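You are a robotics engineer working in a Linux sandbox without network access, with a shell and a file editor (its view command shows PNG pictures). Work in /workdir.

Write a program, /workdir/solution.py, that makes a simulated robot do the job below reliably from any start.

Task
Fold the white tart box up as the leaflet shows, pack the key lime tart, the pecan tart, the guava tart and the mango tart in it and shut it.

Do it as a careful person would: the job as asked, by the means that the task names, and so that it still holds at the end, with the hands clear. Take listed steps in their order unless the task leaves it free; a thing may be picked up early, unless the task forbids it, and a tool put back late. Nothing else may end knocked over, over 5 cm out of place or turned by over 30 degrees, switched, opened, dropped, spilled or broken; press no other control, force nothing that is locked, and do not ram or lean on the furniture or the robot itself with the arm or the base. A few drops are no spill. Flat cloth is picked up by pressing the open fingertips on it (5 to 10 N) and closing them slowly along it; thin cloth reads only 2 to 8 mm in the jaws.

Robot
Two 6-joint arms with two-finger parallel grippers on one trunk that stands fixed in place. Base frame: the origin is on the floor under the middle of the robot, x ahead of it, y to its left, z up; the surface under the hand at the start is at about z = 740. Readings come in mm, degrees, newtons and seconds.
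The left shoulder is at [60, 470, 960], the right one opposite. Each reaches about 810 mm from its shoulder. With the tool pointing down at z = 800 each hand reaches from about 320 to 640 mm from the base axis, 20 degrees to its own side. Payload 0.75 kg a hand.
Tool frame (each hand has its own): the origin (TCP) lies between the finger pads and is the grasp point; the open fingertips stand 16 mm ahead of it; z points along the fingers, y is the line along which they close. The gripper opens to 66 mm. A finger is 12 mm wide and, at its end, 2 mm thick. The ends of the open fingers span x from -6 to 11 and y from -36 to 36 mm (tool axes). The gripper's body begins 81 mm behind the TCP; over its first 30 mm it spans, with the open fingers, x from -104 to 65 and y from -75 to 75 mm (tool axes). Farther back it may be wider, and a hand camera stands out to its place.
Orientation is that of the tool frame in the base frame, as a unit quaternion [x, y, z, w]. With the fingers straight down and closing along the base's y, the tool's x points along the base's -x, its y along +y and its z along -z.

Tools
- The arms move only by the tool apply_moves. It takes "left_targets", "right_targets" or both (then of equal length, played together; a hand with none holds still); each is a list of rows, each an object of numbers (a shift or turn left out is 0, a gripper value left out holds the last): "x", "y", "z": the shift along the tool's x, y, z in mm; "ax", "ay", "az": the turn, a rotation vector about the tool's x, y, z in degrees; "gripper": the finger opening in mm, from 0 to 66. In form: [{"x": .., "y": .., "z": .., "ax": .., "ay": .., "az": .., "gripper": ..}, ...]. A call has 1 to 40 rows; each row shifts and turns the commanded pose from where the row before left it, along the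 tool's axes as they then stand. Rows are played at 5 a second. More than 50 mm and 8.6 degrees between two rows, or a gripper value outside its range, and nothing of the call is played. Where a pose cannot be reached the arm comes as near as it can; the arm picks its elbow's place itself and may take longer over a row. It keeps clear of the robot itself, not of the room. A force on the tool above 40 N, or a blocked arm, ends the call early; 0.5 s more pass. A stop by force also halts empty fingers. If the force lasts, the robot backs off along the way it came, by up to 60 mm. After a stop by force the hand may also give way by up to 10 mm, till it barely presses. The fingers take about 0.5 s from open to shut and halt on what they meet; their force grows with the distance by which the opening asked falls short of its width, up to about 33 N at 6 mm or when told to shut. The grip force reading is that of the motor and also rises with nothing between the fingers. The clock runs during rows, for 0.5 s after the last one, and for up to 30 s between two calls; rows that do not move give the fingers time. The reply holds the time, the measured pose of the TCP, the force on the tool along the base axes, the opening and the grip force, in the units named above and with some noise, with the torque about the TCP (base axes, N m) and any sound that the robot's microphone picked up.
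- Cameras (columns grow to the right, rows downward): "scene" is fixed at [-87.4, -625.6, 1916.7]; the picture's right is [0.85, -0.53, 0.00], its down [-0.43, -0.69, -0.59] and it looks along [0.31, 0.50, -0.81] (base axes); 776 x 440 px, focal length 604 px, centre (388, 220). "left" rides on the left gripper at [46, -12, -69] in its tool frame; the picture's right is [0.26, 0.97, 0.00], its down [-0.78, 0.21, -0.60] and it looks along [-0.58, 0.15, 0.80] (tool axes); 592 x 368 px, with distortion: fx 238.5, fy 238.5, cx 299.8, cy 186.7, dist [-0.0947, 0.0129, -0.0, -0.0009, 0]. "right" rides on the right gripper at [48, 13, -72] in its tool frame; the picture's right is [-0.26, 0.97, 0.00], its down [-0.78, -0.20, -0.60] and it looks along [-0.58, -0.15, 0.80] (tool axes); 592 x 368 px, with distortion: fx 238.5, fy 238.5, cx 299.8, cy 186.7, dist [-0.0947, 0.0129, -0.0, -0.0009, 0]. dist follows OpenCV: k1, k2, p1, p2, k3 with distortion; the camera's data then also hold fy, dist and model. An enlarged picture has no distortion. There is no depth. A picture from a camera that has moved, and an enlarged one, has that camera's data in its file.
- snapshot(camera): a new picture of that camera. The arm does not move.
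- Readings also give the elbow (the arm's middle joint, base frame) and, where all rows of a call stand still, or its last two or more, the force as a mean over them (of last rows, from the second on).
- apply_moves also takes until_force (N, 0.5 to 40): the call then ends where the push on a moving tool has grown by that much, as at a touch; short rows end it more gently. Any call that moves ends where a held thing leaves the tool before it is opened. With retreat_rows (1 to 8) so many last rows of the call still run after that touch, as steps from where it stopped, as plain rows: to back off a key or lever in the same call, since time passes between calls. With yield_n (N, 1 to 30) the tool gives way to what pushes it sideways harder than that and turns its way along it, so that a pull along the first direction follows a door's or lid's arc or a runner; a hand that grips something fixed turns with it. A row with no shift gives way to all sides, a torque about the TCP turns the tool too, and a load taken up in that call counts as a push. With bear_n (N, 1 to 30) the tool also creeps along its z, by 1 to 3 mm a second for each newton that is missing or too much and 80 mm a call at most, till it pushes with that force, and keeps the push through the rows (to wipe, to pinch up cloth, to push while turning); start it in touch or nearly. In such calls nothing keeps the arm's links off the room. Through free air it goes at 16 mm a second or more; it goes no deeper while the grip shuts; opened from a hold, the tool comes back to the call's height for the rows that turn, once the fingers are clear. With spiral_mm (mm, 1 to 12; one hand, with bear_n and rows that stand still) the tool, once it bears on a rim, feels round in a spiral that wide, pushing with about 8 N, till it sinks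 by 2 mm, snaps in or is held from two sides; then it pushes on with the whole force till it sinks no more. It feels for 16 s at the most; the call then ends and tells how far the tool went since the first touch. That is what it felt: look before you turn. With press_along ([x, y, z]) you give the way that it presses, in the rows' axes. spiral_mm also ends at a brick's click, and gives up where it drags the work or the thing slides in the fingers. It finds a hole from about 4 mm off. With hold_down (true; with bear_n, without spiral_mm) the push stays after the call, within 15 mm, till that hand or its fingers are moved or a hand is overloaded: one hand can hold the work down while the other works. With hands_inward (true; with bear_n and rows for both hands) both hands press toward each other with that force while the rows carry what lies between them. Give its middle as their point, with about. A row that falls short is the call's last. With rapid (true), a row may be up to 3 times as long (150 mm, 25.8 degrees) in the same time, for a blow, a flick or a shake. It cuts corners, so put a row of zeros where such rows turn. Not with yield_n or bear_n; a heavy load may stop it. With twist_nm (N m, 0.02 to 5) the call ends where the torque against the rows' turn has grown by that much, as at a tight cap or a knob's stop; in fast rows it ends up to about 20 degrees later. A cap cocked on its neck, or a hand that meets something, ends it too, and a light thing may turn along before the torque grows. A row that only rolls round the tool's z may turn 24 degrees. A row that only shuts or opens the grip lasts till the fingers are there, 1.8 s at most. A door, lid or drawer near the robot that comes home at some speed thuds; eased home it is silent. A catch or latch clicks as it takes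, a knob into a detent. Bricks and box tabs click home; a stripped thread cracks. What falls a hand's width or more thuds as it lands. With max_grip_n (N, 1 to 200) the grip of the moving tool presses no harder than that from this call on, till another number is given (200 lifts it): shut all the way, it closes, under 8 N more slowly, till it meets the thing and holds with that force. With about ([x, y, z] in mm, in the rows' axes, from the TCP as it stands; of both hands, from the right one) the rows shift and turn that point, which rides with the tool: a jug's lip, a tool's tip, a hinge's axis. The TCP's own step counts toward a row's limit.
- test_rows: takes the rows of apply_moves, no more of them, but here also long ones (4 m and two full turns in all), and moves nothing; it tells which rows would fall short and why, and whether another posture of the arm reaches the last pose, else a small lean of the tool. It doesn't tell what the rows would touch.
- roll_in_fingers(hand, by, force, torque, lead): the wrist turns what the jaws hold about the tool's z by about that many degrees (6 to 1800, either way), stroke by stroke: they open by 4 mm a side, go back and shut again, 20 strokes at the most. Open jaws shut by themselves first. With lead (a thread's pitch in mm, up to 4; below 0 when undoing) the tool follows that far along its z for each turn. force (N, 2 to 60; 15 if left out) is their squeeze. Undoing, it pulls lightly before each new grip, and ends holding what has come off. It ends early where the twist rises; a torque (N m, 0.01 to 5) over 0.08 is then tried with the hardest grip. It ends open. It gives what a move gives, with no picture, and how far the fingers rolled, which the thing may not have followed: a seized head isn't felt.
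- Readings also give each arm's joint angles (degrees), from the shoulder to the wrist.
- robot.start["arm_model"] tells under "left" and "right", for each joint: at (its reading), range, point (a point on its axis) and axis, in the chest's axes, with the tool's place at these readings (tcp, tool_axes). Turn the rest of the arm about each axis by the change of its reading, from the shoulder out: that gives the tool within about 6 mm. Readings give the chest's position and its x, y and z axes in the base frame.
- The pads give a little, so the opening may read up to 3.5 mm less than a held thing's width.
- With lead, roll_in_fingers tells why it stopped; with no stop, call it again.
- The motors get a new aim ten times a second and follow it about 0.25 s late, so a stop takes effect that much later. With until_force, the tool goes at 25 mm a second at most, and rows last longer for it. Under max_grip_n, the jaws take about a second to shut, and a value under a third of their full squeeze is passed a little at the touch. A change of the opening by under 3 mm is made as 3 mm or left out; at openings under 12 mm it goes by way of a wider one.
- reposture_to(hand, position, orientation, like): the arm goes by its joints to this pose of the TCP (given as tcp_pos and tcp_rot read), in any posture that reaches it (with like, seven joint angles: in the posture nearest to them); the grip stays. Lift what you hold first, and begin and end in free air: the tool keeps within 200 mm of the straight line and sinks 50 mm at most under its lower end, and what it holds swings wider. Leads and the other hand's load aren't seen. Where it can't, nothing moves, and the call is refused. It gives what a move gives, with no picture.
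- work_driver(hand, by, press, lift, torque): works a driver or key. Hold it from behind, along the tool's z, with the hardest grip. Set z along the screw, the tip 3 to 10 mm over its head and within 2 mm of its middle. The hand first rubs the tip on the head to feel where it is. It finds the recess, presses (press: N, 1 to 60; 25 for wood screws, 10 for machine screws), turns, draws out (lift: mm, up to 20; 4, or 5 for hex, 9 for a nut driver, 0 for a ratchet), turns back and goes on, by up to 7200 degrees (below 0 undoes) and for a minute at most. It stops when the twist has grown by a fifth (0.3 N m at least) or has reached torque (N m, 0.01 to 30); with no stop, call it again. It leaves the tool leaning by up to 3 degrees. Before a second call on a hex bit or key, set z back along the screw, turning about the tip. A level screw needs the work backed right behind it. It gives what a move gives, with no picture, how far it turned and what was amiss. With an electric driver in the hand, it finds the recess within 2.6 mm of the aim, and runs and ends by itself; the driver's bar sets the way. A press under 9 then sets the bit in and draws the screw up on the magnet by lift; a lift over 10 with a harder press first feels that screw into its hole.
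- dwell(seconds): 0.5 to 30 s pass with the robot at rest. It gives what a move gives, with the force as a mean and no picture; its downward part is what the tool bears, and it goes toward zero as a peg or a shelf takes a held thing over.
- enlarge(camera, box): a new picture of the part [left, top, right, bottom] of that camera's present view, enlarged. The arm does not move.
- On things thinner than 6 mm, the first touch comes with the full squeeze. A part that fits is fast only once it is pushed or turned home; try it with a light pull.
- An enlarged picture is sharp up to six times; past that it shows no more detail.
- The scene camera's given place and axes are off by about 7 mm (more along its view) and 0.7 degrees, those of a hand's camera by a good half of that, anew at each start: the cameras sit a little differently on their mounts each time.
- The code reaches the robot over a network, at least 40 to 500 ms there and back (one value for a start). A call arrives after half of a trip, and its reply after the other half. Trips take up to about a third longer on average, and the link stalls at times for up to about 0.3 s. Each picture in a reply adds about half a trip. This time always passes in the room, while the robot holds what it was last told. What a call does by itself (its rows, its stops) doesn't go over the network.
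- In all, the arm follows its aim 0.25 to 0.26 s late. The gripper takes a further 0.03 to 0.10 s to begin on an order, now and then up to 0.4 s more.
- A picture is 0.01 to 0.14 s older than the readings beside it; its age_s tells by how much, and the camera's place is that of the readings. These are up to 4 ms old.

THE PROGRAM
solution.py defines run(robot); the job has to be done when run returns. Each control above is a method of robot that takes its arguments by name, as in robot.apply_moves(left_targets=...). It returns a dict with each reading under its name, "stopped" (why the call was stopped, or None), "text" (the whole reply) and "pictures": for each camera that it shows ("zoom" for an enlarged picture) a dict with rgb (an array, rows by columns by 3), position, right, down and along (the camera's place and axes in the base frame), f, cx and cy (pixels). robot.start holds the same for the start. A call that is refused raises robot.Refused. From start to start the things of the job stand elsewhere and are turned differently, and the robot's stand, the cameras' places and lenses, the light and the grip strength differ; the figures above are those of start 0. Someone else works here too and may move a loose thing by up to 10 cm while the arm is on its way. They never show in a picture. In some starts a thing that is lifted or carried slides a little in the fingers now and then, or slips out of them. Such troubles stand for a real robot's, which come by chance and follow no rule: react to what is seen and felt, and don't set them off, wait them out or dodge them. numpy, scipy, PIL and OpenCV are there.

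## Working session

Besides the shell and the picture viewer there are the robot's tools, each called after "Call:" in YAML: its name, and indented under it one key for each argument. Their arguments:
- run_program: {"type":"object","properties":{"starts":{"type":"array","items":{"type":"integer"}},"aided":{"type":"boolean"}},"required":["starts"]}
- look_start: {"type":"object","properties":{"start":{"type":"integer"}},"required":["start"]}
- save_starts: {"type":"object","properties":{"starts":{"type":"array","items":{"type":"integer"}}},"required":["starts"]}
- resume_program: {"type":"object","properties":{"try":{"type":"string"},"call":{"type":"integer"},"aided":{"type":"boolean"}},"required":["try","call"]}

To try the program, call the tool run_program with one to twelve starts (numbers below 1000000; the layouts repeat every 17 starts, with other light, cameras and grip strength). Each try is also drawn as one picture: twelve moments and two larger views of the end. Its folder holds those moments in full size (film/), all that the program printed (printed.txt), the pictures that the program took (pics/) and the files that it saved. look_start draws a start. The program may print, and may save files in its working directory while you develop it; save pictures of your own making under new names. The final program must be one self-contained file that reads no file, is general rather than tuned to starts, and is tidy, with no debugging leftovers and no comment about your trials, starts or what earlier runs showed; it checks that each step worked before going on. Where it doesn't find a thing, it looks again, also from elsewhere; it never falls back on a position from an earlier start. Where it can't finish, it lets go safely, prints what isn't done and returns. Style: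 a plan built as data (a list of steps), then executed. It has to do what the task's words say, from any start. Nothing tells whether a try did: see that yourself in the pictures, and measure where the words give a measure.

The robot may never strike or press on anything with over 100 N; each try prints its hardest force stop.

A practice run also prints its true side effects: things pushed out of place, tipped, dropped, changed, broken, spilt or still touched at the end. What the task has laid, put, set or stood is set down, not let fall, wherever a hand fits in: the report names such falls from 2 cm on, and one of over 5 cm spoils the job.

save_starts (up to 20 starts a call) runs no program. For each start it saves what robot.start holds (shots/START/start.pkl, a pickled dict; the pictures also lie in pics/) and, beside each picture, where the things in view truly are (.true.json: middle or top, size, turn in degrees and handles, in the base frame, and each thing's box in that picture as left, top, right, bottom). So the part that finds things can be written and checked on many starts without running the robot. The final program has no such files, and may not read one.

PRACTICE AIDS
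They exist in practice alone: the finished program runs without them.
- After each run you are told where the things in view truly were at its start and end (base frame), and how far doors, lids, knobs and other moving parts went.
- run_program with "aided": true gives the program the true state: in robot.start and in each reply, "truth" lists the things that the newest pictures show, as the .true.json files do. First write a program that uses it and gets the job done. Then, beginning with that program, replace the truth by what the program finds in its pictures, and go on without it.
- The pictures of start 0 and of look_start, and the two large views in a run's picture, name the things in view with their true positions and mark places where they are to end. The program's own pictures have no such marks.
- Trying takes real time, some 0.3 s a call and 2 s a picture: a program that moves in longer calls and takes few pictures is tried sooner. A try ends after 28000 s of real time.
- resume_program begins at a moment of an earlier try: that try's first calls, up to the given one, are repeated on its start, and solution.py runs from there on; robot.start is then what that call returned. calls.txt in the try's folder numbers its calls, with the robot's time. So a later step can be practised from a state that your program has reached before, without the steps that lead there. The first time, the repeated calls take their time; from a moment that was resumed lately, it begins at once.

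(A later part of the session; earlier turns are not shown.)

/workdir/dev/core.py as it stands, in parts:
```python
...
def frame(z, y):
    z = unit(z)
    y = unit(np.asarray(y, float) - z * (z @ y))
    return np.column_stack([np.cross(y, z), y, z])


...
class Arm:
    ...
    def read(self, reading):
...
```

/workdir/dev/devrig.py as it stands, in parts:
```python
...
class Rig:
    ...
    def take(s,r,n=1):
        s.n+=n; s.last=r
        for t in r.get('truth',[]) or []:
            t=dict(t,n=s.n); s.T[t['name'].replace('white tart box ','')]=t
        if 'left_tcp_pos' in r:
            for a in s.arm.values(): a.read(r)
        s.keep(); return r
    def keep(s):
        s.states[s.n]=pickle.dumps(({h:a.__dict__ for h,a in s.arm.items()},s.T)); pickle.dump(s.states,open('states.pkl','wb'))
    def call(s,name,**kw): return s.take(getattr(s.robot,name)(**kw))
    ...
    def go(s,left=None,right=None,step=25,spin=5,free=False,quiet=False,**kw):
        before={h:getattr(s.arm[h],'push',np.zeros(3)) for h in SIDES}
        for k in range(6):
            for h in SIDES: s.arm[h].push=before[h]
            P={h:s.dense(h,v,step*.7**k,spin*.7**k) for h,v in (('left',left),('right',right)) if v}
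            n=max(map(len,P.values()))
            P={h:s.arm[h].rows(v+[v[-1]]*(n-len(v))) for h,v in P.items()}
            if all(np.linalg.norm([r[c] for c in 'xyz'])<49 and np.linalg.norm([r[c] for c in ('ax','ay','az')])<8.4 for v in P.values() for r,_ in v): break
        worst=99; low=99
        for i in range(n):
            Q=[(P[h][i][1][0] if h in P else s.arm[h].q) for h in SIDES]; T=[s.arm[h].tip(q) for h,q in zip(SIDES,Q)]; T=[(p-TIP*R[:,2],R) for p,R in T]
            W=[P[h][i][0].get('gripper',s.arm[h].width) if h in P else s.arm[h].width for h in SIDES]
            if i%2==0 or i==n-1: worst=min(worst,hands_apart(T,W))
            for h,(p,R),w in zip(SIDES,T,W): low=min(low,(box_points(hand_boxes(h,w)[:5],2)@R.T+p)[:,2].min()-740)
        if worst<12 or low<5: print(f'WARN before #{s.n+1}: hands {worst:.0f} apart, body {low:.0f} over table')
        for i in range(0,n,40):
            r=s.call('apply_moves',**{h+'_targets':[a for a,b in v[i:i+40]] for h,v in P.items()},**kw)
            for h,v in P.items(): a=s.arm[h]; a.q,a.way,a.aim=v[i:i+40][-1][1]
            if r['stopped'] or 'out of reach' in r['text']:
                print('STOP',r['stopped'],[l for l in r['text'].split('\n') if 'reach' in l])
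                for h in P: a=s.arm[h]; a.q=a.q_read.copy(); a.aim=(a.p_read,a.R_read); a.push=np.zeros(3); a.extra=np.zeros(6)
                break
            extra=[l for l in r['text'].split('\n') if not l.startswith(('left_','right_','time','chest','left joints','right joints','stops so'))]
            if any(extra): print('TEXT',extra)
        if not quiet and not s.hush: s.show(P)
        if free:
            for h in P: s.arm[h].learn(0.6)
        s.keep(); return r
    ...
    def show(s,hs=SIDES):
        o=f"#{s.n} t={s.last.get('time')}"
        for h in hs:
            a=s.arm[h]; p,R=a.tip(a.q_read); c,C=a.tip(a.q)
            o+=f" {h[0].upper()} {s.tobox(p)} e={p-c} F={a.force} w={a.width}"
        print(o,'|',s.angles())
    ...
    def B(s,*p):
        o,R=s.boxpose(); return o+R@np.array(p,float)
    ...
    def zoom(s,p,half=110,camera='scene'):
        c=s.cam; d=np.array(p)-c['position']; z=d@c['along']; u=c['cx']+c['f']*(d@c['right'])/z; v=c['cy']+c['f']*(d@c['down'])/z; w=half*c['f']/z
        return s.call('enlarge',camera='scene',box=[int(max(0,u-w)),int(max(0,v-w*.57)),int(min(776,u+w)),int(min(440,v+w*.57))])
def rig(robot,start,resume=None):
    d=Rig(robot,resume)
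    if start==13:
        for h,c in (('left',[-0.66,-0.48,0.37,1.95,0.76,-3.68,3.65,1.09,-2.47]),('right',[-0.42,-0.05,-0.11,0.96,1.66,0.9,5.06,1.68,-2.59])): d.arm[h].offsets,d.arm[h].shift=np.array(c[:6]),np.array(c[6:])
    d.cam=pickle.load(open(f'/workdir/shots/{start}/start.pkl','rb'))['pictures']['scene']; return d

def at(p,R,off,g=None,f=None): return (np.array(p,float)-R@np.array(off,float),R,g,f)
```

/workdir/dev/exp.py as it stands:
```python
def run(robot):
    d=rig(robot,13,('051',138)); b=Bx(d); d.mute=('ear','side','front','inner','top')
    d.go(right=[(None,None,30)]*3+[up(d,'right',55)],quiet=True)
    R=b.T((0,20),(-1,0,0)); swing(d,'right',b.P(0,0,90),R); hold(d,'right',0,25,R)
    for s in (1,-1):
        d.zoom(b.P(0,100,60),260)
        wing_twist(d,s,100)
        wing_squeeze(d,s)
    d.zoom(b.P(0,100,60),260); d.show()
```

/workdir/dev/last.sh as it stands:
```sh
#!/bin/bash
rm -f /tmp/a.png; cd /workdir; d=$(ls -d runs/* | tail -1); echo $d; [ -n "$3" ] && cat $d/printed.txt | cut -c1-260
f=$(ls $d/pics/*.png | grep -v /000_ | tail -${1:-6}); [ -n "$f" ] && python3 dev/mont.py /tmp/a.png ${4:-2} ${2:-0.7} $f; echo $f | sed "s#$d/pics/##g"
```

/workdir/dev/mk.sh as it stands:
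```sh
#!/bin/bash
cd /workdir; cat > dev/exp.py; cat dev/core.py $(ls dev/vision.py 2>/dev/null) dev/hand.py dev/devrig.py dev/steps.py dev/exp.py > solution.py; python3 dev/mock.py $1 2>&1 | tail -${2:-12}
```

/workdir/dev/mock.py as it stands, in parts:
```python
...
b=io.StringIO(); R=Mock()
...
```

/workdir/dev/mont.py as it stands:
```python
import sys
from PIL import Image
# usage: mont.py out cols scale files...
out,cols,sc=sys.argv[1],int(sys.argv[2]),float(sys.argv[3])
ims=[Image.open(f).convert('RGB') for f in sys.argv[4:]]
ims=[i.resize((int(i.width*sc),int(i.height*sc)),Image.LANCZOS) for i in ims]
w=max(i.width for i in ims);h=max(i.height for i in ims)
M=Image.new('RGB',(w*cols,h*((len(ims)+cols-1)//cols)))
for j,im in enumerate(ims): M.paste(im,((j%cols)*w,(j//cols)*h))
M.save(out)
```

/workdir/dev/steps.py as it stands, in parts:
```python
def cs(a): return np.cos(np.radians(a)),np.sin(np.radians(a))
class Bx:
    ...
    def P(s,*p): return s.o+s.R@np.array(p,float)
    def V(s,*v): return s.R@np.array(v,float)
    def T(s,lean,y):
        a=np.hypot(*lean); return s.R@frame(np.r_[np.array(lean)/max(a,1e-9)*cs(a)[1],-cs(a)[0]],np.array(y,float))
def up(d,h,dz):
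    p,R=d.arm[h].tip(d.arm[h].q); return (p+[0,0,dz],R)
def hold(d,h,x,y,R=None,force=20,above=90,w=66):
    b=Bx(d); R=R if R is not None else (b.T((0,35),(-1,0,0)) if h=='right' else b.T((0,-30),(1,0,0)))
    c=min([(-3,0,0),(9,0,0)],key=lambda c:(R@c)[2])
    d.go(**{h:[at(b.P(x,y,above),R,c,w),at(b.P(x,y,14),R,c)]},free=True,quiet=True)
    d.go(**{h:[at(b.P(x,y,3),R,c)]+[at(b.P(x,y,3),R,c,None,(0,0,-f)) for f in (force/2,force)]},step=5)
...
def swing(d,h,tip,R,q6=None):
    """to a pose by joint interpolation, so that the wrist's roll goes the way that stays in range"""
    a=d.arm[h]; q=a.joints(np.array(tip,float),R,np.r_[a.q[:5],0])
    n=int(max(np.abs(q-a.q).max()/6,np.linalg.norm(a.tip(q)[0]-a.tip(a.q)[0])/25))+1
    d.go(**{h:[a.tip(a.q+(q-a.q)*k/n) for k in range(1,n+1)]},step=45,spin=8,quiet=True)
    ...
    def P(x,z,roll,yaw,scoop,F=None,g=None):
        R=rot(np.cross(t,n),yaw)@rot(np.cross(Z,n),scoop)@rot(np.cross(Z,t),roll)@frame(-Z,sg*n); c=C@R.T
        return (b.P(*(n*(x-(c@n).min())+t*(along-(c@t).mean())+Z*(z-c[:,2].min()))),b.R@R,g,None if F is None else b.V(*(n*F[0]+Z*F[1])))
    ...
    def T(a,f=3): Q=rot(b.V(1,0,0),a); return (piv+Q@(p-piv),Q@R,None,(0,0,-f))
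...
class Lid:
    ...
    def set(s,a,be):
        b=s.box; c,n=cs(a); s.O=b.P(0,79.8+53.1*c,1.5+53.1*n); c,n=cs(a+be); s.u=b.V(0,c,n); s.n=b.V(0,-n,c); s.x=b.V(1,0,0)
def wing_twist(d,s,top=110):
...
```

View /tmp/a.png

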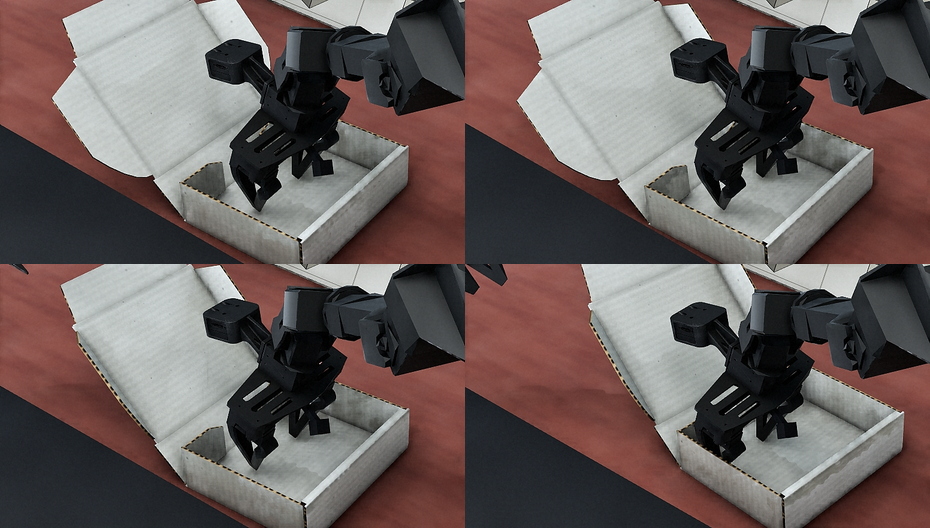

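```bash
cd /workdir; sed -i "s/for h in P: a=s.arm\[h\]; a.q=a.q_read.copy()/for h in SIDES: a=s.arm[h]; a.q=a.q_read.copy()/" dev/devrig.py; cat >> dev/steps.py <<'E'
def grip(d,h,w,n=4,**kw):
    r=d.call('apply_moves',**{h+'_targets':[{'gripper':float(w)}]*n},**kw)
    if r['stopped']: print('STOP in grip',r['stopped'])
    return r
def wing_squeeze(d,s,last=13,t0=55,lam=20,ahead=8):
    d.zoom(Bx(d).P(0,100,60),260); L=Lid(d); L.set(L.a+ahead,L.b); e=s*L.x
    def pose(t,y=246,back=0,r=33,w=None,f=0):
        half=(180-t)/2; c,n=cs(t+half); mid=e*c+L.n*n; c,n=cs(half)
        m=min(r*c,(33-1.5/c)*c/n); w=w or 2*(m*n/c+1.5/c)
        R=frame(-L.u*cs(lam)[0]+mid*cs(lam)[1],np.cross(-L.u,s*mid))
        return at(L.O+86.8*e+(y-132.9)*L.u+(m-back)*mid,R,((9 if s>0 else -3),0,0),min(w,66),-f*e)
    swing(d,'left',*pose(t0,350,70)[:2]); d.go(left=[pose(t0,345,70),pose(t0,246,70)],free=True,quiet=True)
    d.go(left=[pose(t0)],step=10)
    d.go(left=[pose(t,f=f) for t,f in ((65,1),(80,2),(95,3),(110,4))]+[pose(t,w=38,f=4) for t in (125,140,158)],spin=7,step=6)
    grip(d,'left',last,20); d.show(['left'])
    grip(d,'left',60)
    d.go(left=[pose(t,w=66) for t in (140,120,100)]+[pose(100,345,10,w=66)],spin=7)
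E
dev/mk.sh <<'E'
def run(robot):
    d=rig(robot,13,('053',149)); b=Bx(d); d.mute=('ear','side','front','inner','top')
    wing_squeeze(d,1)
    d.zoom(b.P(0,100,60),260)
    wing_twist(d,-1,100)
    wing_squeeze(d,-1)
    d.zoom(b.P(0,100,60),260); d.show()
E
```

```text
mock ok 56 s
```

Call:
resume_program:
  try: "053_start13"
  call: 149
  aided: true

```text
start 13: the program ran to its end; ended at 465 s after 24 calls; force stops 0; side effects: none; picture: runs/054_start13/film.png
truly, at the start (base frame, mm): white tart box middle [410.0, 72.0, 741.0], turned -7.0 degrees; key lime tart middle [544.0, -239.0, 754.0], turned 113.0 degrees; white tart box inside top [410.0, 74.0, 743.0], turned -7.0 degrees; pecan tart middle [511.0, -164.0, 754.0], turned 138.0 degrees; guava tart middle [469.0, -272.0, 754.0], turned 163.0 degrees; mango tart middle [436.0, -196.0, 754.0], turned -172.0 degrees; small baking tin middle [490.0, -218.0, 744.0], turned 113.0 degrees; white tart box left side middle [292.0, 87.0, 741.0], turned to 0.0 degrees (shut 90.0, open 0.0); white tart box left front ear middle [279.0, -20.0, 741.0], turned to -0.0 degrees (shut 90.0, open 0.0); white tart box left back ear middle [306.0, 194.0, 741.0], turned to 0.0 degrees (shut 90.0, open 0.0); white tart box inner wall middle [389.0, -94.0, 741.0], turned to -0.0 degrees (shut 90.0, open 0.0); white tart box front wall middle [396.0, -35.0, 741.0], turned to -0.0 degrees (shut 90.0, open 0.0); white tart box wall top middle [392.0, -65.0, 741.0], turned to -0.0 degrees (shut 90.0, open 0.0); white tart box back wall middle [423.0, 180.0, 741.0], turned to -0.0 degrees (shut 90.0, open 0.0); white tart box left lid wing middle [330.0, 299.0, 741.0], turned to 0.0 degrees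 (shut 90.0, open 0.0); white tart box right front ear middle [513.0, -49.0, 741.0], turned to -0.0 degrees (shut 90.0, open 0.0)
truly, at the end (base frame, mm): white tart box middle [346.0, 47.0, 741.0], turned 2.0 degrees; key lime tart middle [544.0, -239.0, 754.0], turned 113.0 degrees; white tart box inside top [346.0, 49.0, 743.0], turned 2.0 degrees; mango tart middle [436.0, -196.0, 754.0], turned -172.0 degrees; white tart box back wall middle [343.0, 148.0, 759.0], turned to 42.2 degrees (shut 90.0, open 0.0); white tart box left back ear middle [282.0, 124.0, 768.0], turned to 88.9 degrees (shut 90.0, open 0.0); white tart box right back ear middle [406.0, 128.0, 768.0], turned to 88.9 degrees (shut 90.0, open 0.0); white tart box left side middle [255.0, 44.0, 768.0], turned to 90.0 degrees (shut 90.0, open 0.0); white tart box right side middle [438.0, 50.0, 768.0], turned to 90.0 degrees (shut 90.0, open 0.0); white tart box lid flap middle [339.0, 281.0, 910.0], turned to -3.6 degrees (shut 90.0, open 0.0); white tart box front wall middle [349.0, -35.0, 768.0], turned to 89.5 degrees (shut 90.0, open 0.0); white tart box wall top middle [349.0, -32.0, 795.0], turned to 89.6 degrees (shut 90.0, open 0.0); white tart box left lid wing middle [253.0, 201.0, 852.0], turned to 87.5 degrees (shut 90.0, open 0.0); white tart box lid middle [341.0, 217.0, 836.0], turned to 7.9 degrees (shut 90.0, open 0.0); white tart box right lid wing middle [439.0, 209.0, 850.0], turned to 58.3 degrees (shut 90.0, open 0.0); small baking tin middle [490.0, -218.0, 744.0], turned 113.0 degrees
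truly, parts that move: white tart box left side turns from 90 (shut) to 0 (open) degrees: 0 at the start, 0 to 90 on the way, 90 at the end; white tart box left front ear turns from 90 (shut) to 0 (open) degrees: -0 at the start, -0 to -0 on the way, -0 at the end; white tart box left back ear turns from 90 (shut) to 0 (open) degrees: 0 at the start, 0 to 89 on the way, 88.9 at the end; white tart box inner wall turns from 90 (shut) to 0 (open) degrees: -0 at the start, -0 to 89.8 on the way, 89.7 at the end; white tart box front wall turns from 90 (shut) to 0 (open) degrees: -0 at the start, -0 to 90.4 on the way, 89.5 at the end; white tart box wall top turns from 90 (shut) to 0 (open) degrees: -0 at the start, -0 to 90.7 on the way, 89.6 at the end; white tart box back wall turns from 90 (shut) to 0 (open) degrees: -0 at the start, -0 to 48.5 on the way, 42.2 at the end; white tart box left lid wing turns from 90 (shut) to 0 (open) degrees: 0 at the start, 0 to 165.2 on the way, 87.5 at the end
lid 40.04973507383407 7.8
#153 t=410.3 L [ 85.5 173.  135.7] e=[1.8 0.9 0.3] F=[ 7.9 -0.8 -3.5] w=64.5 | box 346,46,0 2 t0 al=48 bw=48.5 lid=7.8 rlw=54.1 lf=-1.2
#154 t=414.4 L [ 61.2 171.6 132.9] e=[-2.  -1.7 -1.7] F=[-0.8  2.9  0.1] w=48.0 | box 346,46,0 2 t0 al=43 bw=43.1 lid=7.8 rlw=101.2 lf=-1.2
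#155 t=419.4 L [ 59.7 172.2 133. ] e=[-3.5 -1.2 -1.6] F=[-0.9  3.1 -0.1] w=44.9 | box 346,46,0 2 t0 al=45 bw=44.3 lid=6.0 rlw=105.4 lf=-1.2
#157 t=424.2 L [ 85.1 227.4 216.3] e=[ 0.4  0.4 -0.2] F=[-1.4 -0.1 -4. ] w=65.9 | box 346,47,0 2 t0 al=41 bw=41.3 lid=6.7 rlw=58.3 lf=-1.0
lid 40.712198467582446 6.7
#160 t=429.4 L [-112.9  196.7  119.8] e=[ 0.9 -0.5 -0.3] F=[-3.7  4.5  1.8] w=59.9 | box 346,47,0 2 t0 al=38 bw=37.3 lid=6.5 lf=-1.0
#161 t=431.2 L [-111.3  195.8  119.9] e=[ 2.6 -1.4 -0.3] F=[-2.4  1.8  0.5] w=1.8 | box 346,47,0 2 t0 al=42 bw=41.8 llw=0.4 lid=6.3 lf=-1.0
#162 t=435.7 L [-83.6 178.9 136.2] e=[-1.6  1.1 -2. ] F=[-7.3  1.2 -3.5] w=1.8 | box 346,47,0 2 t0 al=43 bw=43.6 llw=98.7 lid=3.7 lf=-15.8
#163 t=438.6 L [-83.3 178.8 136.4] e=[-1.2  1.  -1.8] F=[-7.5  2.5 -1.2] w=1.8 | box 346,47,0 2 t0 al=44 bw=43.8 llw=99.1 lid=3.5 lf=-15.8
#164 t=442.7 L [-98.1 245.6 208.3] e=[ 0.3  0.  -0.6] F=[ 0.6 -1.4 -4.9] w=23.8 | box 346,47,0 2 t0 al=42 bw=41.5 llw=54.8 lid=4.9 lf=-4.5
lid 41.54328184780127 4.9
#168 t=454.0 L [-82.1 170.5 137.4] e=[-1.1  0.  -2.1] F=[-0.6  1.6 -6.2] w=65.5 | box 346,47,0 2 t0 al=48 bw=47.8 llw=54.8 lid=7.3 lf=-4.0
#169 t=457.6 L [-56.8 175.3 135.6] e=[ 1.2  0.5 -0.8] F=[-2.   0.6 -0.4] w=38.6 | box 346,47,0 2 t0 al=44 bw=43.8 llw=128.3 lid=8.0 lf=-4.0
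STOP in grip stopped in row 1 (left hand): the held thing left the tool; the commanded pose is now the measured one
#170 t=459.5 L [-54.6 176.1 135.7] e=[ 3.4  1.4 -0.7] F=[ 1.   0.6 -1.7] w=11.3 | box 346,47,0 2 t0 al=48 bw=48.0 llw=165.2 lid=8.0 lf=-4.0
#172 t=464.3 L [-81.2 232.4 208.2] e=[ -2.2   2.8 -10.1] F=[ 0.  -1.1 -5.4] w=65.9 | box 346,47,0 2 t0 al=42 bw=42.3 llw=87.5 lid=7.9 lf=-3.6
#173 t=None L [-81.2 232.4 208.2] e=[ -2.2   2.8 -10.1] F=[ 0.  -1.1 -5.4] w=65.9 R [-2.7 31.5  4.9] e=[-1.6  0.4 -1.2] F=[-2.  -2.5 -0.3] w=65.9 | box 346,47,0 2 t0 al=42 bw=42.2 llw=87.5 lid=7.9 lf=-3.6
```

```bash
cd /workdir; python3 - <<'E'
s=open('dev/devrig.py').read()
s=s.replace("        s.keep(); return r\n    def keep","        if n and r.get('stopped'):\n            for a in s.arm.values(): a.q=a.q_read.copy(); a.aim=(a.p_read,a.R_read); a.push=np.zeros(3); a.extra=np.zeros(6)\n        s.keep(); return r\n    def keep")
open('dev/devrig.py','w').write(s)
E
cat >> dev/steps.py <<'E'
def wing_squeeze(d,s,last=13,lam=20,ahead=8):
    d.zoom(Bx(d).P(0,100,60),260); L=Lid(d); L.set(L.a+ahead,L.b); e=s*L.x
    def pose(w,phi,ra=27,y=246,back=0,f=0):
        c,n=cs(phi); line=e*c+L.n*n; mid=L.n*c-e*n
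        R=frame(-L.u*cs(lam)[0]+mid*cs(lam)[1],np.cross(-L.u,s*mid))
        return at(L.O+(86.8-ra)*e-1.5*L.n+(y-132.9)*L.u+line*w/2-back*mid,R,((9 if s>0 else -3),0,0),w,-f*e)
    swing(d,'left',*pose(66,27,27,350,70)[:2]); d.go(left=[pose(66,27,27,345,70),pose(66,27,27,246,70)],free=True,quiet=True)
    d.go(left=[pose(66,27),pose(48,27),pose(48,27)],step=10)
    d.go(left=[pose(44,38,f=2),pose(36,50,f=4),pose(29,62,f=4),pose(26,78,31,f=4)],spin=4,step=4)
    grip(d,'left',last,3); d.show(['left']); grip(d,'left',last,22); d.show(['left'])
    grip(d,'left',60)
    d.go(left=[pose(66,60,20),pose(66,60,20,345)],spin=7,free=True)
E
dev/mk.sh <<'E'
def run(robot):
    d=rig(robot,13,('053',149)); b=Bx(d); d.mute=('ear','side','front','inner','top')
    wing_squeeze(d,1)
    d.go(right=[up(d,'right',20)],free=True); hold(d,'right',0,25,b.T((0,20),(-1,0,0)),above=25)
    d.zoom(b.P(0,100,60),260)
    wing_twist(d,-1,100)
    wing_squeeze(d,-1)
    d.zoom(b.P(0,100,60),260); d.show()
E
```

```text
mock ok 65 s
```

Call:
resume_program:
  try: "053_start13"
  call: 149
  aided: true

```text
start 13: the program ran to its end; ended at 479 s after 29 calls; force stops 0; side effects: none; picture: runs/055_start13/film.png
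truly, at the start (base frame, mm): white tart box middle [410.0, 72.0, 741.0], turned -7.0 degrees; key lime tart middle [544.0, -239.0, 754.0], turned 113.0 degrees; white tart box inside top [410.0, 74.0, 743.0], turned -7.0 degrees; pecan tart middle [511.0, -164.0, 754.0], turned 138.0 degrees; guava tart middle [469.0, -272.0, 754.0], turned 163.0 degrees; mango tart middle [436.0, -196.0, 754.0], turned -172.0 degrees; small baking tin middle [490.0, -218.0, 744.0], turned 113.0 degrees; white tart box left side middle [292.0, 87.0, 741.0], turned to 0.0 degrees (shut 90.0, open 0.0); white tart box left front ear middle [279.0, -20.0, 741.0], turned to -0.0 degrees (shut 90.0, open 0.0); white tart box left back ear middle [306.0, 194.0, 741.0], turned to 0.0 degrees (shut 90.0, open 0.0); white tart box inner wall middle [389.0, -94.0, 741.0], turned to -0.0 degrees (shut 90.0, open 0.0); white tart box front wall middle [396.0, -35.0, 741.0], turned to -0.0 degrees (shut 90.0, open 0.0); white tart box wall top middle [392.0, -65.0, 741.0], turned to -0.0 degrees (shut 90.0, open 0.0); white tart box back wall middle [423.0, 180.0, 741.0], turned to -0.0 degrees (shut 90.0, open 0.0); white tart box left lid wing middle [330.0, 299.0, 741.0], turned to 0.0 degrees (shut 90.0, open 0.0); white tart box right front ear middle [513.0, -49.0, 741.0], turned to -0.0 degrees (shut 90.0, open 0.0)
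truly, at the end (base frame, mm): white tart box middle [341.0, 40.0, 741.0], turned 5.0 degrees; key lime tart middle [544.0, -239.0, 754.0], turned 113.0 degrees; white tart box inside top [341.0, 41.0, 743.0], turned 5.0 degrees; mango tart middle [436.0, -196.0, 754.0], turned -172.0 degrees; white tart box back wall middle [332.0, 141.0, 759.0], turned to 41.4 degrees (shut 90.0, open 0.0); white tart box right back ear middle [396.0, 124.0, 768.0], turned to 88.9 degrees (shut 90.0, open 0.0); white tart box left back ear middle [272.0, 113.0, 768.0], turned to 88.9 degrees (shut 90.0, open 0.0); white tart box right side middle [433.0, 48.0, 768.0], turned to 90.0 degrees (shut 90.0, open 0.0); white tart box left side middle [250.0, 32.0, 768.0], turned to 90.0 degrees (shut 90.0, open 0.0); white tart box inner wall middle [348.0, -35.0, 768.0], turned to 89.7 degrees (shut 90.0, open 0.0); white tart box lid flap middle [320.0, 275.0, 909.0], turned to -0.9 degrees (shut 90.0, open 0.0); white tart box front wall middle [349.0, -42.0, 768.0], turned to 89.5 degrees (shut 90.0, open 0.0); white tart box wall top middle [348.0, -38.0, 795.0], turned to 89.6 degrees (shut 90.0, open 0.0); white tart box left lid wing middle [242.0, 190.0, 850.0], turned to 93.4 degrees (shut 90.0, open 0.0); white tart box lid middle [326.0, 211.0, 835.0], turned to 7.8 degrees (shut 90.0, open 0.0); white tart box right lid wing middle [413.0, 205.0, 850.0], turned to 93.6 degrees (shut 90.0, open 0.0)
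truly, parts that move: white tart box left side turns from 90 (shut) to 0 (open) degrees: 0 at the start, 0 to 90 on the way, 90 at the end; white tart box left front ear turns from 90 (shut) to 0 (open) degrees: -0 at the start, -0 to -0 on the way, -0 at the end; white tart box left back ear turns from 90 (shut) to 0 (open) degrees: 0 at the start, 0 to 89 on the way, 88.9 at the end; white tart box inner wall turns from 90 (shut) to 0 (open) degrees: -0 at the start, -0 to 89.7 on the way, 89.7 at the end; white tart box front wall turns from 90 (shut) to 0 (open) degrees: -0 at the start, -0 to 89.5 on the way, 89.5 at the end; white tart box wall top turns from 90 (shut) to 0 (open) degrees: -0 at the start, -0 to 89.6 on the way, 89.6 at the end; white tart box back wall turns from 90 (shut) to 0 (open) degrees: -0 at the start, -0 to 51.5 on the way, 41.4 at the end; white tart box left lid wing turns from 90 (shut) to 0 (open) degrees: 0 at the start, 0 to 160.9 on the way, 93.4 at the end
 137.6] e=[-2.2 -1.3  0.2] F=[ 2.  -0.2 -5.2] w=13.4 | box 346,46,0 2 t0 al=51 bw=50.7 lid=8.3 rlw=158.3 lf=-1.2
#156 t=421.5 L [ 66.7 165.5 138.7] e=[-2.2 -2.2  1.3] F=[ 2.4 -1.3 -5.2] w=13.6 | box 345,46,0 2 t0 al=51 bw=51.5 lid=8.0 rlw=158.3 lf=-1.2
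#158 t=426.5 L [ 92.4 211.9 224. ] e=[-0.8 -0.  -2.8] F=[-1.6  0.3 -5. ] w=65.9 | box 345,46,0 2 t0 al=42 bw=41.5 lid=7.7 rlw=93.6 lf=-1.0
#159 t=428.5 R [-0.8 32.6 21.4] e=[-1.7 -1.4 -4.6] F=[-1.7 -1.8 -4.2] w=65.9 | box 345,44,0 2 t0 al=40 bw=40.9 lid=7.6 rlw=93.6 lf=-1.0
#161 t=432.6 R [-0.7 33.9  4. ] e=[-0.7  0.4 -2.1] F=[-1.2 -0.6 26.4] w=65.9 | box 345,44,0 2 t0 al=40 bw=40.9 lid=7.6 rlw=93.6 lf=-1.0
lid 40.3914523046404 7.6
#164 t=438.1 L [-112.   197.9  123.8] e=[1.8 1.4 3.1] F=[-1.1  3.1  2.7] w=60.1 | box 345,44,0 2 t0 al=39 bw=38.8 lid=7.1 rlw=93.6 lf=-1.0
#165 t=439.8 L [-112.7  196.5  122.5] e=[ 0.8 -0.6  1.8] F=[-6.9 11.9 11.8] w=2.0 | box 345,44,0 2 t0 al=40 bw=40.6 lid=8.7 rlw=93.6 lf=-1.0
#166 t=444.2 L [-83.  178.3 138.5] e=[-1.7  0.4 -0. ] F=[-8.9  7.7  4.9] w=1.8 | box 345,44,0 2 t0 al=40 bw=40.0 llw=98.3 lid=9.1 rlw=93.6 lf=-13.8
#167 t=447.1 L [-82.8 178.1 138.6] e=[-1.3  0.2  0.1] F=[-8.6  7.9  5.7] w=1.8 | box 345,43,0 2 t0 al=41 bw=40.2 llw=98.8 lid=8.8 rlw=93.6 lf=-14.2
#168 t=451.2 L [-99.7 244.  208.7] e=[-2.5 -1.1 -1.2] F=[-0.6 -1.1 -6.1] w=23.8 | box 345,43,0 2 t0 al=41 bw=41.3 llw=54.6 lid=7.9 rlw=93.6 lf=-1.5
lid 40.73217103122717 7.9
#172 t=462.6 L [-84.5 172.  136.8] e=[-1.6  1.2 -2. ] F=[-6.2  2.2  1.3] w=48.0 | box 345,43,0 2 t0 al=48 bw=48.2 llw=54.5 lid=8.1 rlw=93.6 lf=-1.0
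#173 t=466.2 L [-61.1 168.  139.6] e=[ 0.9  0.3 -1.2] F=[-8.1  5.5  0.3] w=24.4 | box 345,43,0 2 t0 al=48 bw=48.9 llw=141.0 lid=8.1 rlw=93.6 lf=-1.0
STOP in grip stopped in row 2 (left hand): the held thing left the tool; the commanded pose is now the measured one
#174 t=468.1 L [-59.4 168.2 139.7] e=[0. 0. 0.] F=[-6.1  3.7  0.3] w=12.7 | box 345,43,0 2 t0 al=51 bw=50.7 llw=160.9 lid=8.0 rlw=93.6 lf=-1.0
#175 t=473.4 L [-60.3 168.5 139.6] e=[-0.3  0.4 -0. ] F=[-0.1  0.  -0.3] w=12.7 | box 345,43,1 2 t0 al=51 bw=50.7 llw=160.8 lid=8.0 rlw=93.6 lf=-1.0
#177 t=477.9 L [-70.8 215.6 231.4] e=[-0.1 -1.5 -0.4] F=[-0.5 -2.2 -5.5] w=65.7 | box 341,40,0 5 t0 al=41 bw=41.4 llw=93.4 lid=7.8 rlw=93.6 lf=-0.9
#178 t=None L [-70.8 215.6 231.4] e=[-0.1 -1.5 -0.4] F=[-0.5 -2.2 -5.5] w=65.7 R [ 6.2 37.6  4.8] e=[0.4 0.4 0.4] F=[-1.4 -1.8  0.7] w=65.9 | box 341,40,0 5 t0 al=41 bw=41.4 llw=93.4 lid=7.8 rlw=93.6 lf=-0.9
```

```bash
cd /workdir; cat >> dev/steps.py <<'E'
def chain(angles,lengths,out=0):
    y,z,a=79.8,1.5,0
    for t,l in zip(angles,lengths): a+=t; c,n=cs(a); y+=l*c; z+=l*n
    return y+out*n,z-out*c,a
def flap_twist(d,top=98,low=30):
    L=Lid(d); b=L.box
    def pose(a,g,r=27,w=None):
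        y,z,t=chain((a,L.b,g),(53.1,153.1,r)); c,n=cs(t)
        return at(b.P(0,y,z),b.R@frame((0,-c,-n),(0,n,-c)),(3,0,0),w)
    swing(d,'left',*pose(L.a,0,90)[:2]); d.go(left=[pose(L.a,0,80,66),pose(L.a,0)],free=True)
    grip(d,'left',0,max_grip_n=200)
    d.go(left=[pose(L.a+(low-L.a)*k,top*k) for k in np.linspace(0,1,16)[1:]],spin=7)
    d.call('dwell',seconds=2); d.show(['left'])
    d.go(left=[pose(low+(L.a-low)*k,top+(55-top)*k) for k in np.linspace(0,1,8)[1:]],spin=7)
    grip(d,'left',50); d.go(left=[pose(L.a,55,90)])
def rim_hold(d,force=15):
    b=Bx(d); R=b.T((0,50),(0,1,0)); P=lambda z,F=None:at(b.P(0,-79,z),R,(3,-2,0),0,F)
    d.go(right=[up(d,'right',75)],quiet=True)
    swing(d,'right',*P(90)[:2]); d.go(right=[P(80),P(65)],free=True,quiet=True)
    d.go(right=[P(56),P(56,(0,0,-force))],step=4)
def shut1(d):
    L=Lid(d); b=L.box
    def pose(a,be,l,lean,out=4):
        y,z,t=chain((a,be),(53.1,l),out); return at(b.P(0,y,z),b.T((0,-lean),(0,1,0)),(3,0,0),0)
    swing(d,'left',*pose(L.a-12,L.b,240,75)[:2]); d.go(left=[pose(L.a-12,L.b,230,75),pose(L.a-12,L.b,110,75)],free=True)
    for ws in (((L.a,L.b+3,110,75),(60,14,112,70),(75,16,113,65),(90,18,115,55)),((90,30,117,45),(90,42,119,38)),((90,54,121,30),(90,65,123,25))):
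        d.go(left=[pose(*w) for w in ws],step=10)
    d.call('dwell',seconds=3); d.show()
def shut2(d):
    b=Bx(d)
    def F(de,g,r=28,lean=45,out=3,f=None):
        y,z,t=chain((88,92-de,g),(53.1,153.1,r),out); return at(b.P(0,y,z),b.T((0,lean),(0,1,0)),(3,0,0),0,f)
    d.go(right=[(b.P(0,-82,62),None),(b.P(0,-140,75),None),(b.P(0,-140,130),None),F(25,57,out=20)],free=True)
    d.go(right=[F(25,57),F(23,68)],step=4)
    R=b.T((0,-45),(0,1,0)); B=lambda y,z,f=None:at(b.P(0,y,z),R,(3,0,0),0,f)
    d.go(left=[up(d,'left',25),B(125,100),B(105,42)],free=True)
    d.go(left=[B(85,42)],step=5)
    for ws in (((24,80),(24,92)),((23,103),(21,110)),((17,110),(13,107))): d.go(right=[F(*w,lean=55,f=b.V(0,4,0)) for w in ws],left=[B(85,42,b.V(0,-4,0))],step=4)
    d.zoom(b.P(0,0,40),200)
    d.go(right=[F(13,95,lean=55),F(13,95,lean=55,out=25)],left=[B(85,42)],step=5)
    d.zoom(b.P(0,0,40),200); d.show()
    T=lambda z,f=None:at(b.P(0,-62,z),b.T((0,15),(0,1,0)),(3,0,0),0,f)
    d.go(right=[(b.P(0,-100,115),None),T(110),T(90)],free=True)
    d.go(right=[T(57),T(57,(0,0,-8))],step=5); d.call('dwell',seconds=4); d.show()
    d.go(right=[T(57),T(130)],left=[B(85,42),B(130,70)],step=8)
    d.call('dwell',seconds=10); d.show()
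    d.zoom(b.P(0,0,40),200); d.show()
E
dev/mk.sh <<'E'
def run(robot):
    d=rig(robot,13,('055',178)); b=Bx(d); d.mute=('ear','side','front','inner','top')
    d.go(right=[up(d,'right',20)],free=True); hold(d,'right',0,0,b.T((0,20),(-1,0,0)),above=25)
    flap_twist(d)
    d.zoom(b.P(0,100,60),260)
    rim_hold(d); shut1(d)
    d.zoom(b.P(0,0,40),200)
    shut2(d)
E
```

```text
mock ok 72 s
```

Call:
resume_program:
  try: "055_start13"
  call: 178
  aided: true

```text
start 13: the program ran to its end; ended at 581 s after 39 calls; force stops 0; side effects: none; picture: runs/056_start13/film.png
truly, at the start (base frame, mm): white tart box middle [410.0, 72.0, 741.0], turned -7.0 degrees; key lime tart middle [544.0, -239.0, 754.0], turned 113.0 degrees; white tart box inside top [410.0, 74.0, 743.0], turned -7.0 degrees; pecan tart middle [511.0, -164.0, 754.0], turned 138.0 degrees; guava tart middle [469.0, -272.0, 754.0], turned 163.0 degrees; mango tart middle [436.0, -196.0, 754.0], turned -172.0 degrees; small baking tin middle [490.0, -218.0, 744.0], turned 113.0 degrees; white tart box left side middle [292.0, 87.0, 741.0], turned to 0.0 degrees (shut 90.0, open 0.0); white tart box left front ear middle [279.0, -20.0, 741.0], turned to -0.0 degrees (shut 90.0, open 0.0); white tart box left back ear middle [306.0, 194.0, 741.0], turned to 0.0 degrees (shut 90.0, open 0.0); white tart box inner wall middle [389.0, -94.0, 741.0], turned to -0.0 degrees (shut 90.0, open 0.0); white tart box front wall middle [396.0, -35.0, 741.0], turned to -0.0 degrees (shut 90.0, open 0.0); white tart box wall top middle [392.0, -65.0, 741.0], turned to -0.0 degrees (shut 90.0, open 0.0); white tart box back wall middle [423.0, 180.0, 741.0], turned to -0.0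 degrees (shut 90.0, open 0.0); white tart box left lid wing middle [330.0, 299.0, 741.0], turned to 0.0 degrees (shut 90.0, open 0.0); white tart box right front ear middle [513.0, -49.0, 741.0], turned to -0.0 degrees (shut 90.0, open 0.0)
truly, at the end (base frame, mm): white tart box middle [339.0, 1.0, 741.0], turned 5.0 degrees; key lime tart middle [544.0, -239.0, 754.0], turned 113.0 degrees; white tart box inside top [339.0, 3.0, 743.0], turned 5.0 degrees; pecan tart middle [511.0, -164.0, 754.0], turned 138.0 degrees; guava tart middle [469.0, -272.0, 754.0], turned 163.0 degrees; mango tart middle [436.0, -196.0, 754.0], turned -172.0 degrees; white tart box lid middle [328.0, 125.0, 858.0], turned to 35.4 degrees (shut 90.0, open 0.0); white tart box back wall middle [330.0, 100.0, 762.0], turned to 48.7 degrees (shut 90.0, open 0.0); white tart box wall top middle [346.0, -77.0, 794.0], turned to 93.8 degrees (shut 90.0, open 0.0); white tart box right lid wing middle [415.0, 113.0, 863.0], turned to 93.5 degrees (shut 90.0, open 0.0); white tart box left lid wing middle [244.0, 97.0, 863.0], turned to 93.4 degrees (shut 90.0, open 0.0); white tart box right back ear middle [394.0, 85.0, 768.0], turned to 89.0 degrees (shut 90.0, open 0.0); white tart box inner wall middle [346.0, -74.0, 768.0], turned to 85.4 degrees (shut 90.0, open 0.0); white tart box left back ear middle [270.0, 74.0, 768.0], turned to 88.9 degrees (shut 90.0, open 0.0); white tart box front wall middle [347.0, -81.0, 768.0], turned to 89.5 degrees (shut 90.0, open 0.0); white tart box lid flap middle [329.0, 116.0, 948.0], turned to 54.5 degrees (shut 90.0, open 0.0)
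truly, parts that move: white tart box left side turns from 90 (shut) to 0 (open) degrees: 0 at the start, 0 to 90 on the way, 90 at the end; white tart box left front ear turns from 90 (shut) to 0 (open) degrees: -0 at the start, -0 to 89.8 on the way, 89.6 at the end; white tart box left back ear turns from 90 (shut) to 0 (open) degrees: 0 at the start, 0 to 89.7 on the way, 88.9 at the end; white tart box inner wall turns from 90 (shut) to 0 (open) degrees: -0 at the start, -0 to 89.7 on the way, 85.4 at the end; white tart box front wall turns from 90 (shut) to 0 (open) degrees: -0 at the start, -0 to 90.3 on the way, 89.5 at the end; white tart box wall top turns from 90 (shut) to 0 (open) degrees: -0 at the start, -0 to 93.8 on the way, 93.8 at the end; white tart box back wall turns from 90 (shut) to 0 (open) degrees: -0 at the start, -0 to 90.5 on the way, 48.7 at the end; white tart box left lid wing turns from 90 (shut) to 0 (open) degrees: 0 at the start, 0 to 160.9 on the way, 93.4 at the end
=0.0 | box 335,35,0 4 t0 al=90 bw=90.4 llw=93.4 lid=67.2 rlw=93.6 lf=58.2
#204 t=544.1 L [  6.6 103.7  40.6] e=[ 0.6 -0.1 -1.4] F=[-4.1  3.5  3. ] w=0.0 | box 335,36,0 4 t0 al=90 bw=90.2 llw=93.4 lid=67.2 rlw=93.6 lf=58.2
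#205 t=545.8 L [ 6.1 84.3 41.4] e=[ 0.5  0.8 -0.6] F=[-3.6  3.9  3.1] w=0.0 | box 335,36,1 4 t0 al=90 bw=90.2 llw=93.4 lid=67.2 rlw=93.6 lf=58.2
#206 t=547.6 L [ 6.5 82.9 42.2] e=[ 0.9 -1.   0.2] F=[-5.9  7.2  2.3] w=0.0 R [  7.3 -70.7  96. ] e=[0.4 1.9 4. ] F=[-3.1 -7.2  3.6] w=0.0 | box 335,35,0 4 t0 al=89 bw=88.9 llw=93.4 lid=65.5 rlw=93.6 lf=84.5
#207 t=549.3 L [  7.2 114.5  42.5] e=[ 1.1 -2.1  0.5] F=[-4.1  4.7  2.6] w=0.0 R [  3.1 -28.8  84.5] e=[-3.2  4.1  3. ] F=[-4.6 -5.2  3.1] w=0.0 | box 339,3,0 5 t0 al=52 bw=52.1 llw=93.4 lid=35.4 rlw=93.5
#208 t=551.4 L [  7.7 115.1  42.8] e=[ 1.6 -2.7  0.8] F=[-3.7  3.5  2. ] w=0.0 R [  4.3 -31.   64.5] e=[-1.6  4.6  3.6] F=[0.9 2.5 2. ] w=0.0 | box 339,2,1 5 t0 al=51 bw=51.8 llw=93.4 lid=35.4 rlw=93.5
#210 t=554.3 L [  8.  116.2  42.7] e=[ 2.1 -2.2  0.7] F=[-2.3  1.5  2.1] w=0.0 R [  7.6 -61.3  65.3] e=[2.  1.4 0.6] F=[ 5.   5.8 -5.9] w=0.0 | box 339,1,1 5 t0 al=50 bw=50.4 llw=93.4 lid=35.4 rlw=93.5
#211 t=None L [  8.  116.2  42.7] e=[ 2.1 -2.2  0.7] F=[-2.3  1.5  2.1] w=0.0 R [  7.6 -61.3  65.3] e=[2.  1.4 0.6] F=[ 5.   5.8 -5.9] w=0.0 | box 339,1,1 5 t0 al=50 bw=50.4 llw=93.4 lid=35.4 rlw=93.5
#212 t=558.1 R [  4.9 -28.4  91.1] e=[-0.7 -0.1  1.1] F=[-0.2 -1.4  2.5] w=0.0 | box 339,1,0 5 t0 al=50 bw=50.3 llw=93.4 lid=35.4 rlw=93.5
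#213 t=560.8 R [  1.2 -32.6  43. ] e=[ -4.   -4.6 -14. ] F=[ 0.6 -0.1  2.7] w=0.0 | box 339,1,0 5 t0 al=50 bw=50.2 llw=93.4 lid=35.4 rlw=93.5
#214 t=565.7 L [  8.7 116.1  42.1] e=[ 2.8 -2.2  0.1] F=[-1.8  0.9  2.2] w=0.0 R [  0.  -34.2  41.1] e=[ -5.   -6.3 -15.9] F=[0.9 1.  2.1] w=0.0 | box 339,1,0 5 t0 al=50 bw=50.1 llw=93.4 lid=35.4 rlw=93.5
#215 t=569.0 L [  7.1 163.9  70.7] e=[0.8 0.2 0.7] F=[ 4.5 -3.8 -4.3] w=0.0 R [  5.  -29.  128.7] e=[-0.5 -0.8 -1.3] F=[ 0.8  0.1 -4.7] w=0.0 | box 339,1,0 5 t0 al=48 bw=48.7 llw=93.4 lid=35.4 rlw=93.5 lf=54.5
#216 t=579.9 L [  6.2 164.9  71.3] e=[-0.2  1.1  1.3] F=[ 3.2 -2.8 -4.4] w=0.0 R [  6.2 -27.5 134.1] e=[0.6 0.9 4.1] F=[-0.1 -0.  -3.5] w=0.0 | box 339,1,0 5 t0 al=48 bw=48.7 llw=93.4 lid=35.4 rlw=93.5 lf=54.5
#217 t=None L [  6.2 164.9  71.3] e=[-0.2  1.1  1.3] F=[ 3.2 -2.8 -4.4] w=0.0 R [  6.2 -27.5 134.1] e=[0.6 0.9 4.1] F=[-0.1 -0.  -3.5] w=0.0 | box 339,1,0 5 t0 al=48 bw=48.7 llw=93.4 lid=35.4 rlw=93.5 lf=54.5
```

```bash
cd /workdir; dev/last.sh 4 0.7 "" 2; head -c 1700 runs/056*/printed.txt
```

```text
runs/056_start13
258_zoom.png 267_zoom.png 269_zoom.png 276_zoom.png
#179 t=479.6 R [ 6.9 38.5 32.7] e=[1.  1.4 8.3] F=[-0.5  0.5 -3.1] w=65.9 | box 341,40,0 5 t0 al=41 bw=41.4 llw=93.4 lid=7.8 rlw=93.6 lf=-0.9
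#181 t=483.7 R [0.7 6.8 3.9] e=[ 0.9 -1.6 -2.2] F=[-0.5 -2.2 27.5] w=65.9 | box 341,40,0 5 t0 al=41 bw=41.4 llw=93.4 lid=7.8 rlw=93.6 lf=-0.9
lid 41.397609092875825 7.8
#183 t=487.5 L [  3.1 237.2 177.7] e=[ 0.1 -0.1  4.8] F=[1.2 0.7 3.7] w=65.7 | box 341,40,0 5 t0 al=41 bw=41.4 llw=93.4 lid=7.7 rlw=93.6 lf=-0.9
#185 t=493.6 L [  4.  226.7 140.3] e=[ 1.  -0.4 -0.4] F=[-5.4  7.4  0. ] w=1.8 | box 341,40,0 5 t0 al=28 bw=28.0 llw=93.4 lid=9.4 rlw=93.6 lf=97.5
#186 t=496.6 L [  3.8 226.3 140.3] e=[ 1.1 -0.8 -0.4] F=[-5.4  7.3  1.7] w=1.8 | box 341,40,0 5 t0 al=28 bw=28.1 llw=93.4 lid=9.3 rlw=93.6 lf=98.0
#187 t=498.8 L [  3.8 214.4 179.2] e=[0.9 1.6 0.6] F=[ 6.2 -6.6  0.4] w=1.8 | box 341,40,0 5 t0 al=39 bw=39.5 llw=93.4 lid=9.3 rlw=93.6 lf=55.9
#189 t=502.2 L [  3.  197.4 238.9] e=[ 0.3  0.1 -0.9] F=[-0.1  1.4 -4.2] w=50.4 | box 341,40,0 5 t0 al=39 bw=39.5 llw=93.4 lid=7.5 rlw=93.6 lf=54.2
#194 t=513.7 R [  6.8 -73.1  53.7] e=[ 0.7  0.6 -3.8] F=[ 0.1  1.  16.7] w=0.0 | box 339,36,1 5 t0 al=40 llw=93.4 lid=7.3 rlw=93.6 lf=54.2
lid 39.90074044302755 7.3
#196 t=521.0 L [  1.8 220.   87.7] e=[-0.6  0.8  1.2] F=[-4.9  0.8  3.7] w=0.0 | box 339,35,1 5 t0 al=39 bw=39.3 llw=93.4 lid=7.3 rlw=93.6 lf=54.2
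#197 t=526.3 L [  5.   49.1 162.8] e=[ 1.9  0.7 -2.4] F=[-4.6  6.   1.8] w=0.0 | box 339,35,1 5 t0 al=90 bw=90.5 llw=93.4 lid=16.3 rlw=93.6 lf=54.2
#198 t=528.5 L [  5.5   4.8 144.1] e=[ 2.4  1.4 -1.7] F=[-3.4  6.9  0.8] w=0.0 | box 339,35,2 5 t1 al=91 bw=90.5 llw=93.4 lid=39.7 rlw=93.6 lf=54.2
#199 t=530.7 L [  6.1 -26.6 110.6] e=[2.8 2.9 0.4]
```

View /tmp/a.png

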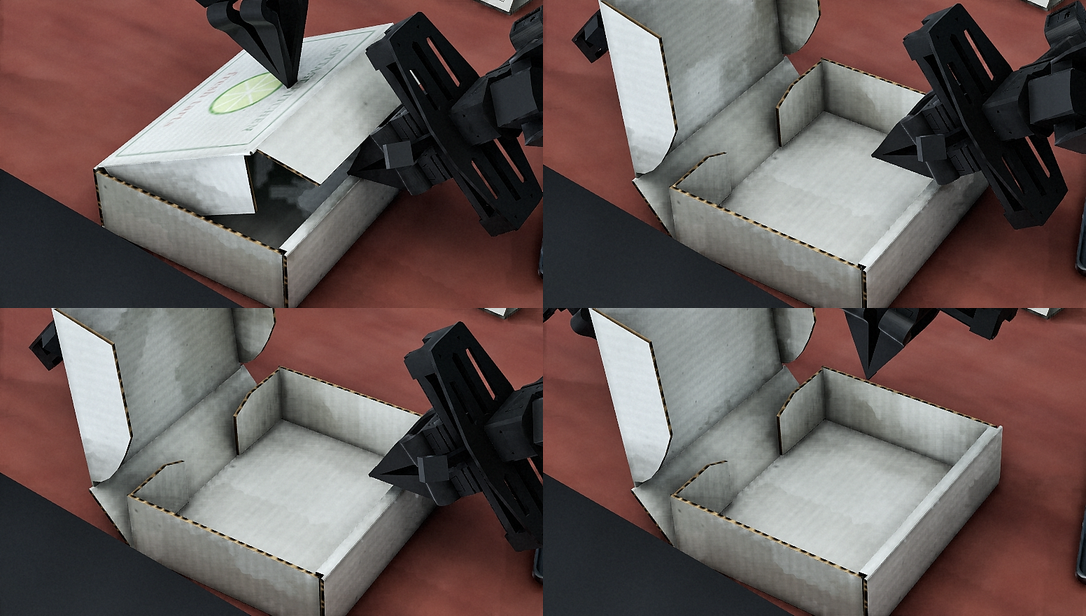

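```bash
cd /workdir; cat >> dev/steps.py <<'E'
def shut1(d):
    L=Lid(d); b=L.box
    def pose(a,be,l,lean,out=4):
        y,z,t=chain((a,be),(53.1,l),out); return at(b.P(0,y,z),b.T((0,-lean),(0,1,0)),(3,0,0),0)
    swing(d,'left',*pose(L.a-12,L.b,240,75)[:2]); d.go(left=[pose(L.a-12,L.b,230,75),pose(L.a-12,L.b,85,75)],free=True,quiet=True)
    for ws in (((L.a,L.b+3,85,75),(60,12,87,70),(75,14,88,65),(90,18,90,55),(90,30,92,50),(90,42,94,45)),((90,54,95,42),(90,65,96,40))):
        d.go(left=[pose(*w) for w in ws],step=10)
    d.call('dwell',seconds=3)
def shut2(d):
    b=Bx(d)
    def F(de,g,w,lean,r=26,out=2,f=None):
        y,z,t=chain((89,91-de,g),(53.1,153.1,r),out); return at(b.P(0,y,z),b.T((0,lean),(0,1,0)),(3,-w/2,0),w,f)
    d.go(right=[(b.P(0,-82,62),None),(b.P(0,-140,75),None),(b.P(0,-140,135),b.T((0,35),(0,1,0)),50),F(25,57,50,25,out=22)],free=True,quiet=True)
    d.go(right=[F(25,57,50,25),F(23,66,45,25)],step=4)
    R=b.T((0,-45),(0,1,0)); B=lambda y,z,f=None:at(b.P(0,y,z),R,(3,0,0),0,f)
    d.go(left=[up(d,'left',25),B(115,100),B(100,42)],free=True)
    d.go(left=[B(85,42)],step=5,quiet=True)
    for ws in (((23,80,41,27),(23,92,38,29)),((23,103,35,31),(21,110,35,32)),((17,110,35,34),(13,107,35,35))): d.go(right=[F(*w,f=b.V(0,4,0)) for w in ws],left=[B(85,42,b.V(0,-3,0))],step=4)
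    d.zoom(b.P(0,0,40),200)
    def T(de,w,lean,f=None,out=2):
        y,z,t=chain((89,91-de),(53.1,128),out); return at(b.P(0,y,z),b.T((0,lean),(0,1,0)),(3,w/2,0),w,f)
    d.go(right=[T(12,45,22),T(11,60,8),T(10,66,0)],left=[B(85,42)],step=5)
    d.go(right=[T(0,66,0),T(0,66,0,(0,0,-8))],step=4); d.call('dwell',seconds=4); d.show()
    d.go(right=[T(0,66,0),T(0,66,0,None,70)],left=[B(85,42),B(130,70)],step=8)
    d.call('dwell',seconds=10); d.show()
    d.zoom(b.P(0,0,40),200); d.show()
E
dev/mk.sh <<'E'
def run(robot):
    d=rig(robot,13,('056',194)); b=Bx(d); d.mute=('ear','side','front','inner','top')
    shut1(d)
    shut2(d)
E
```

```text
mock ok 37 s
```

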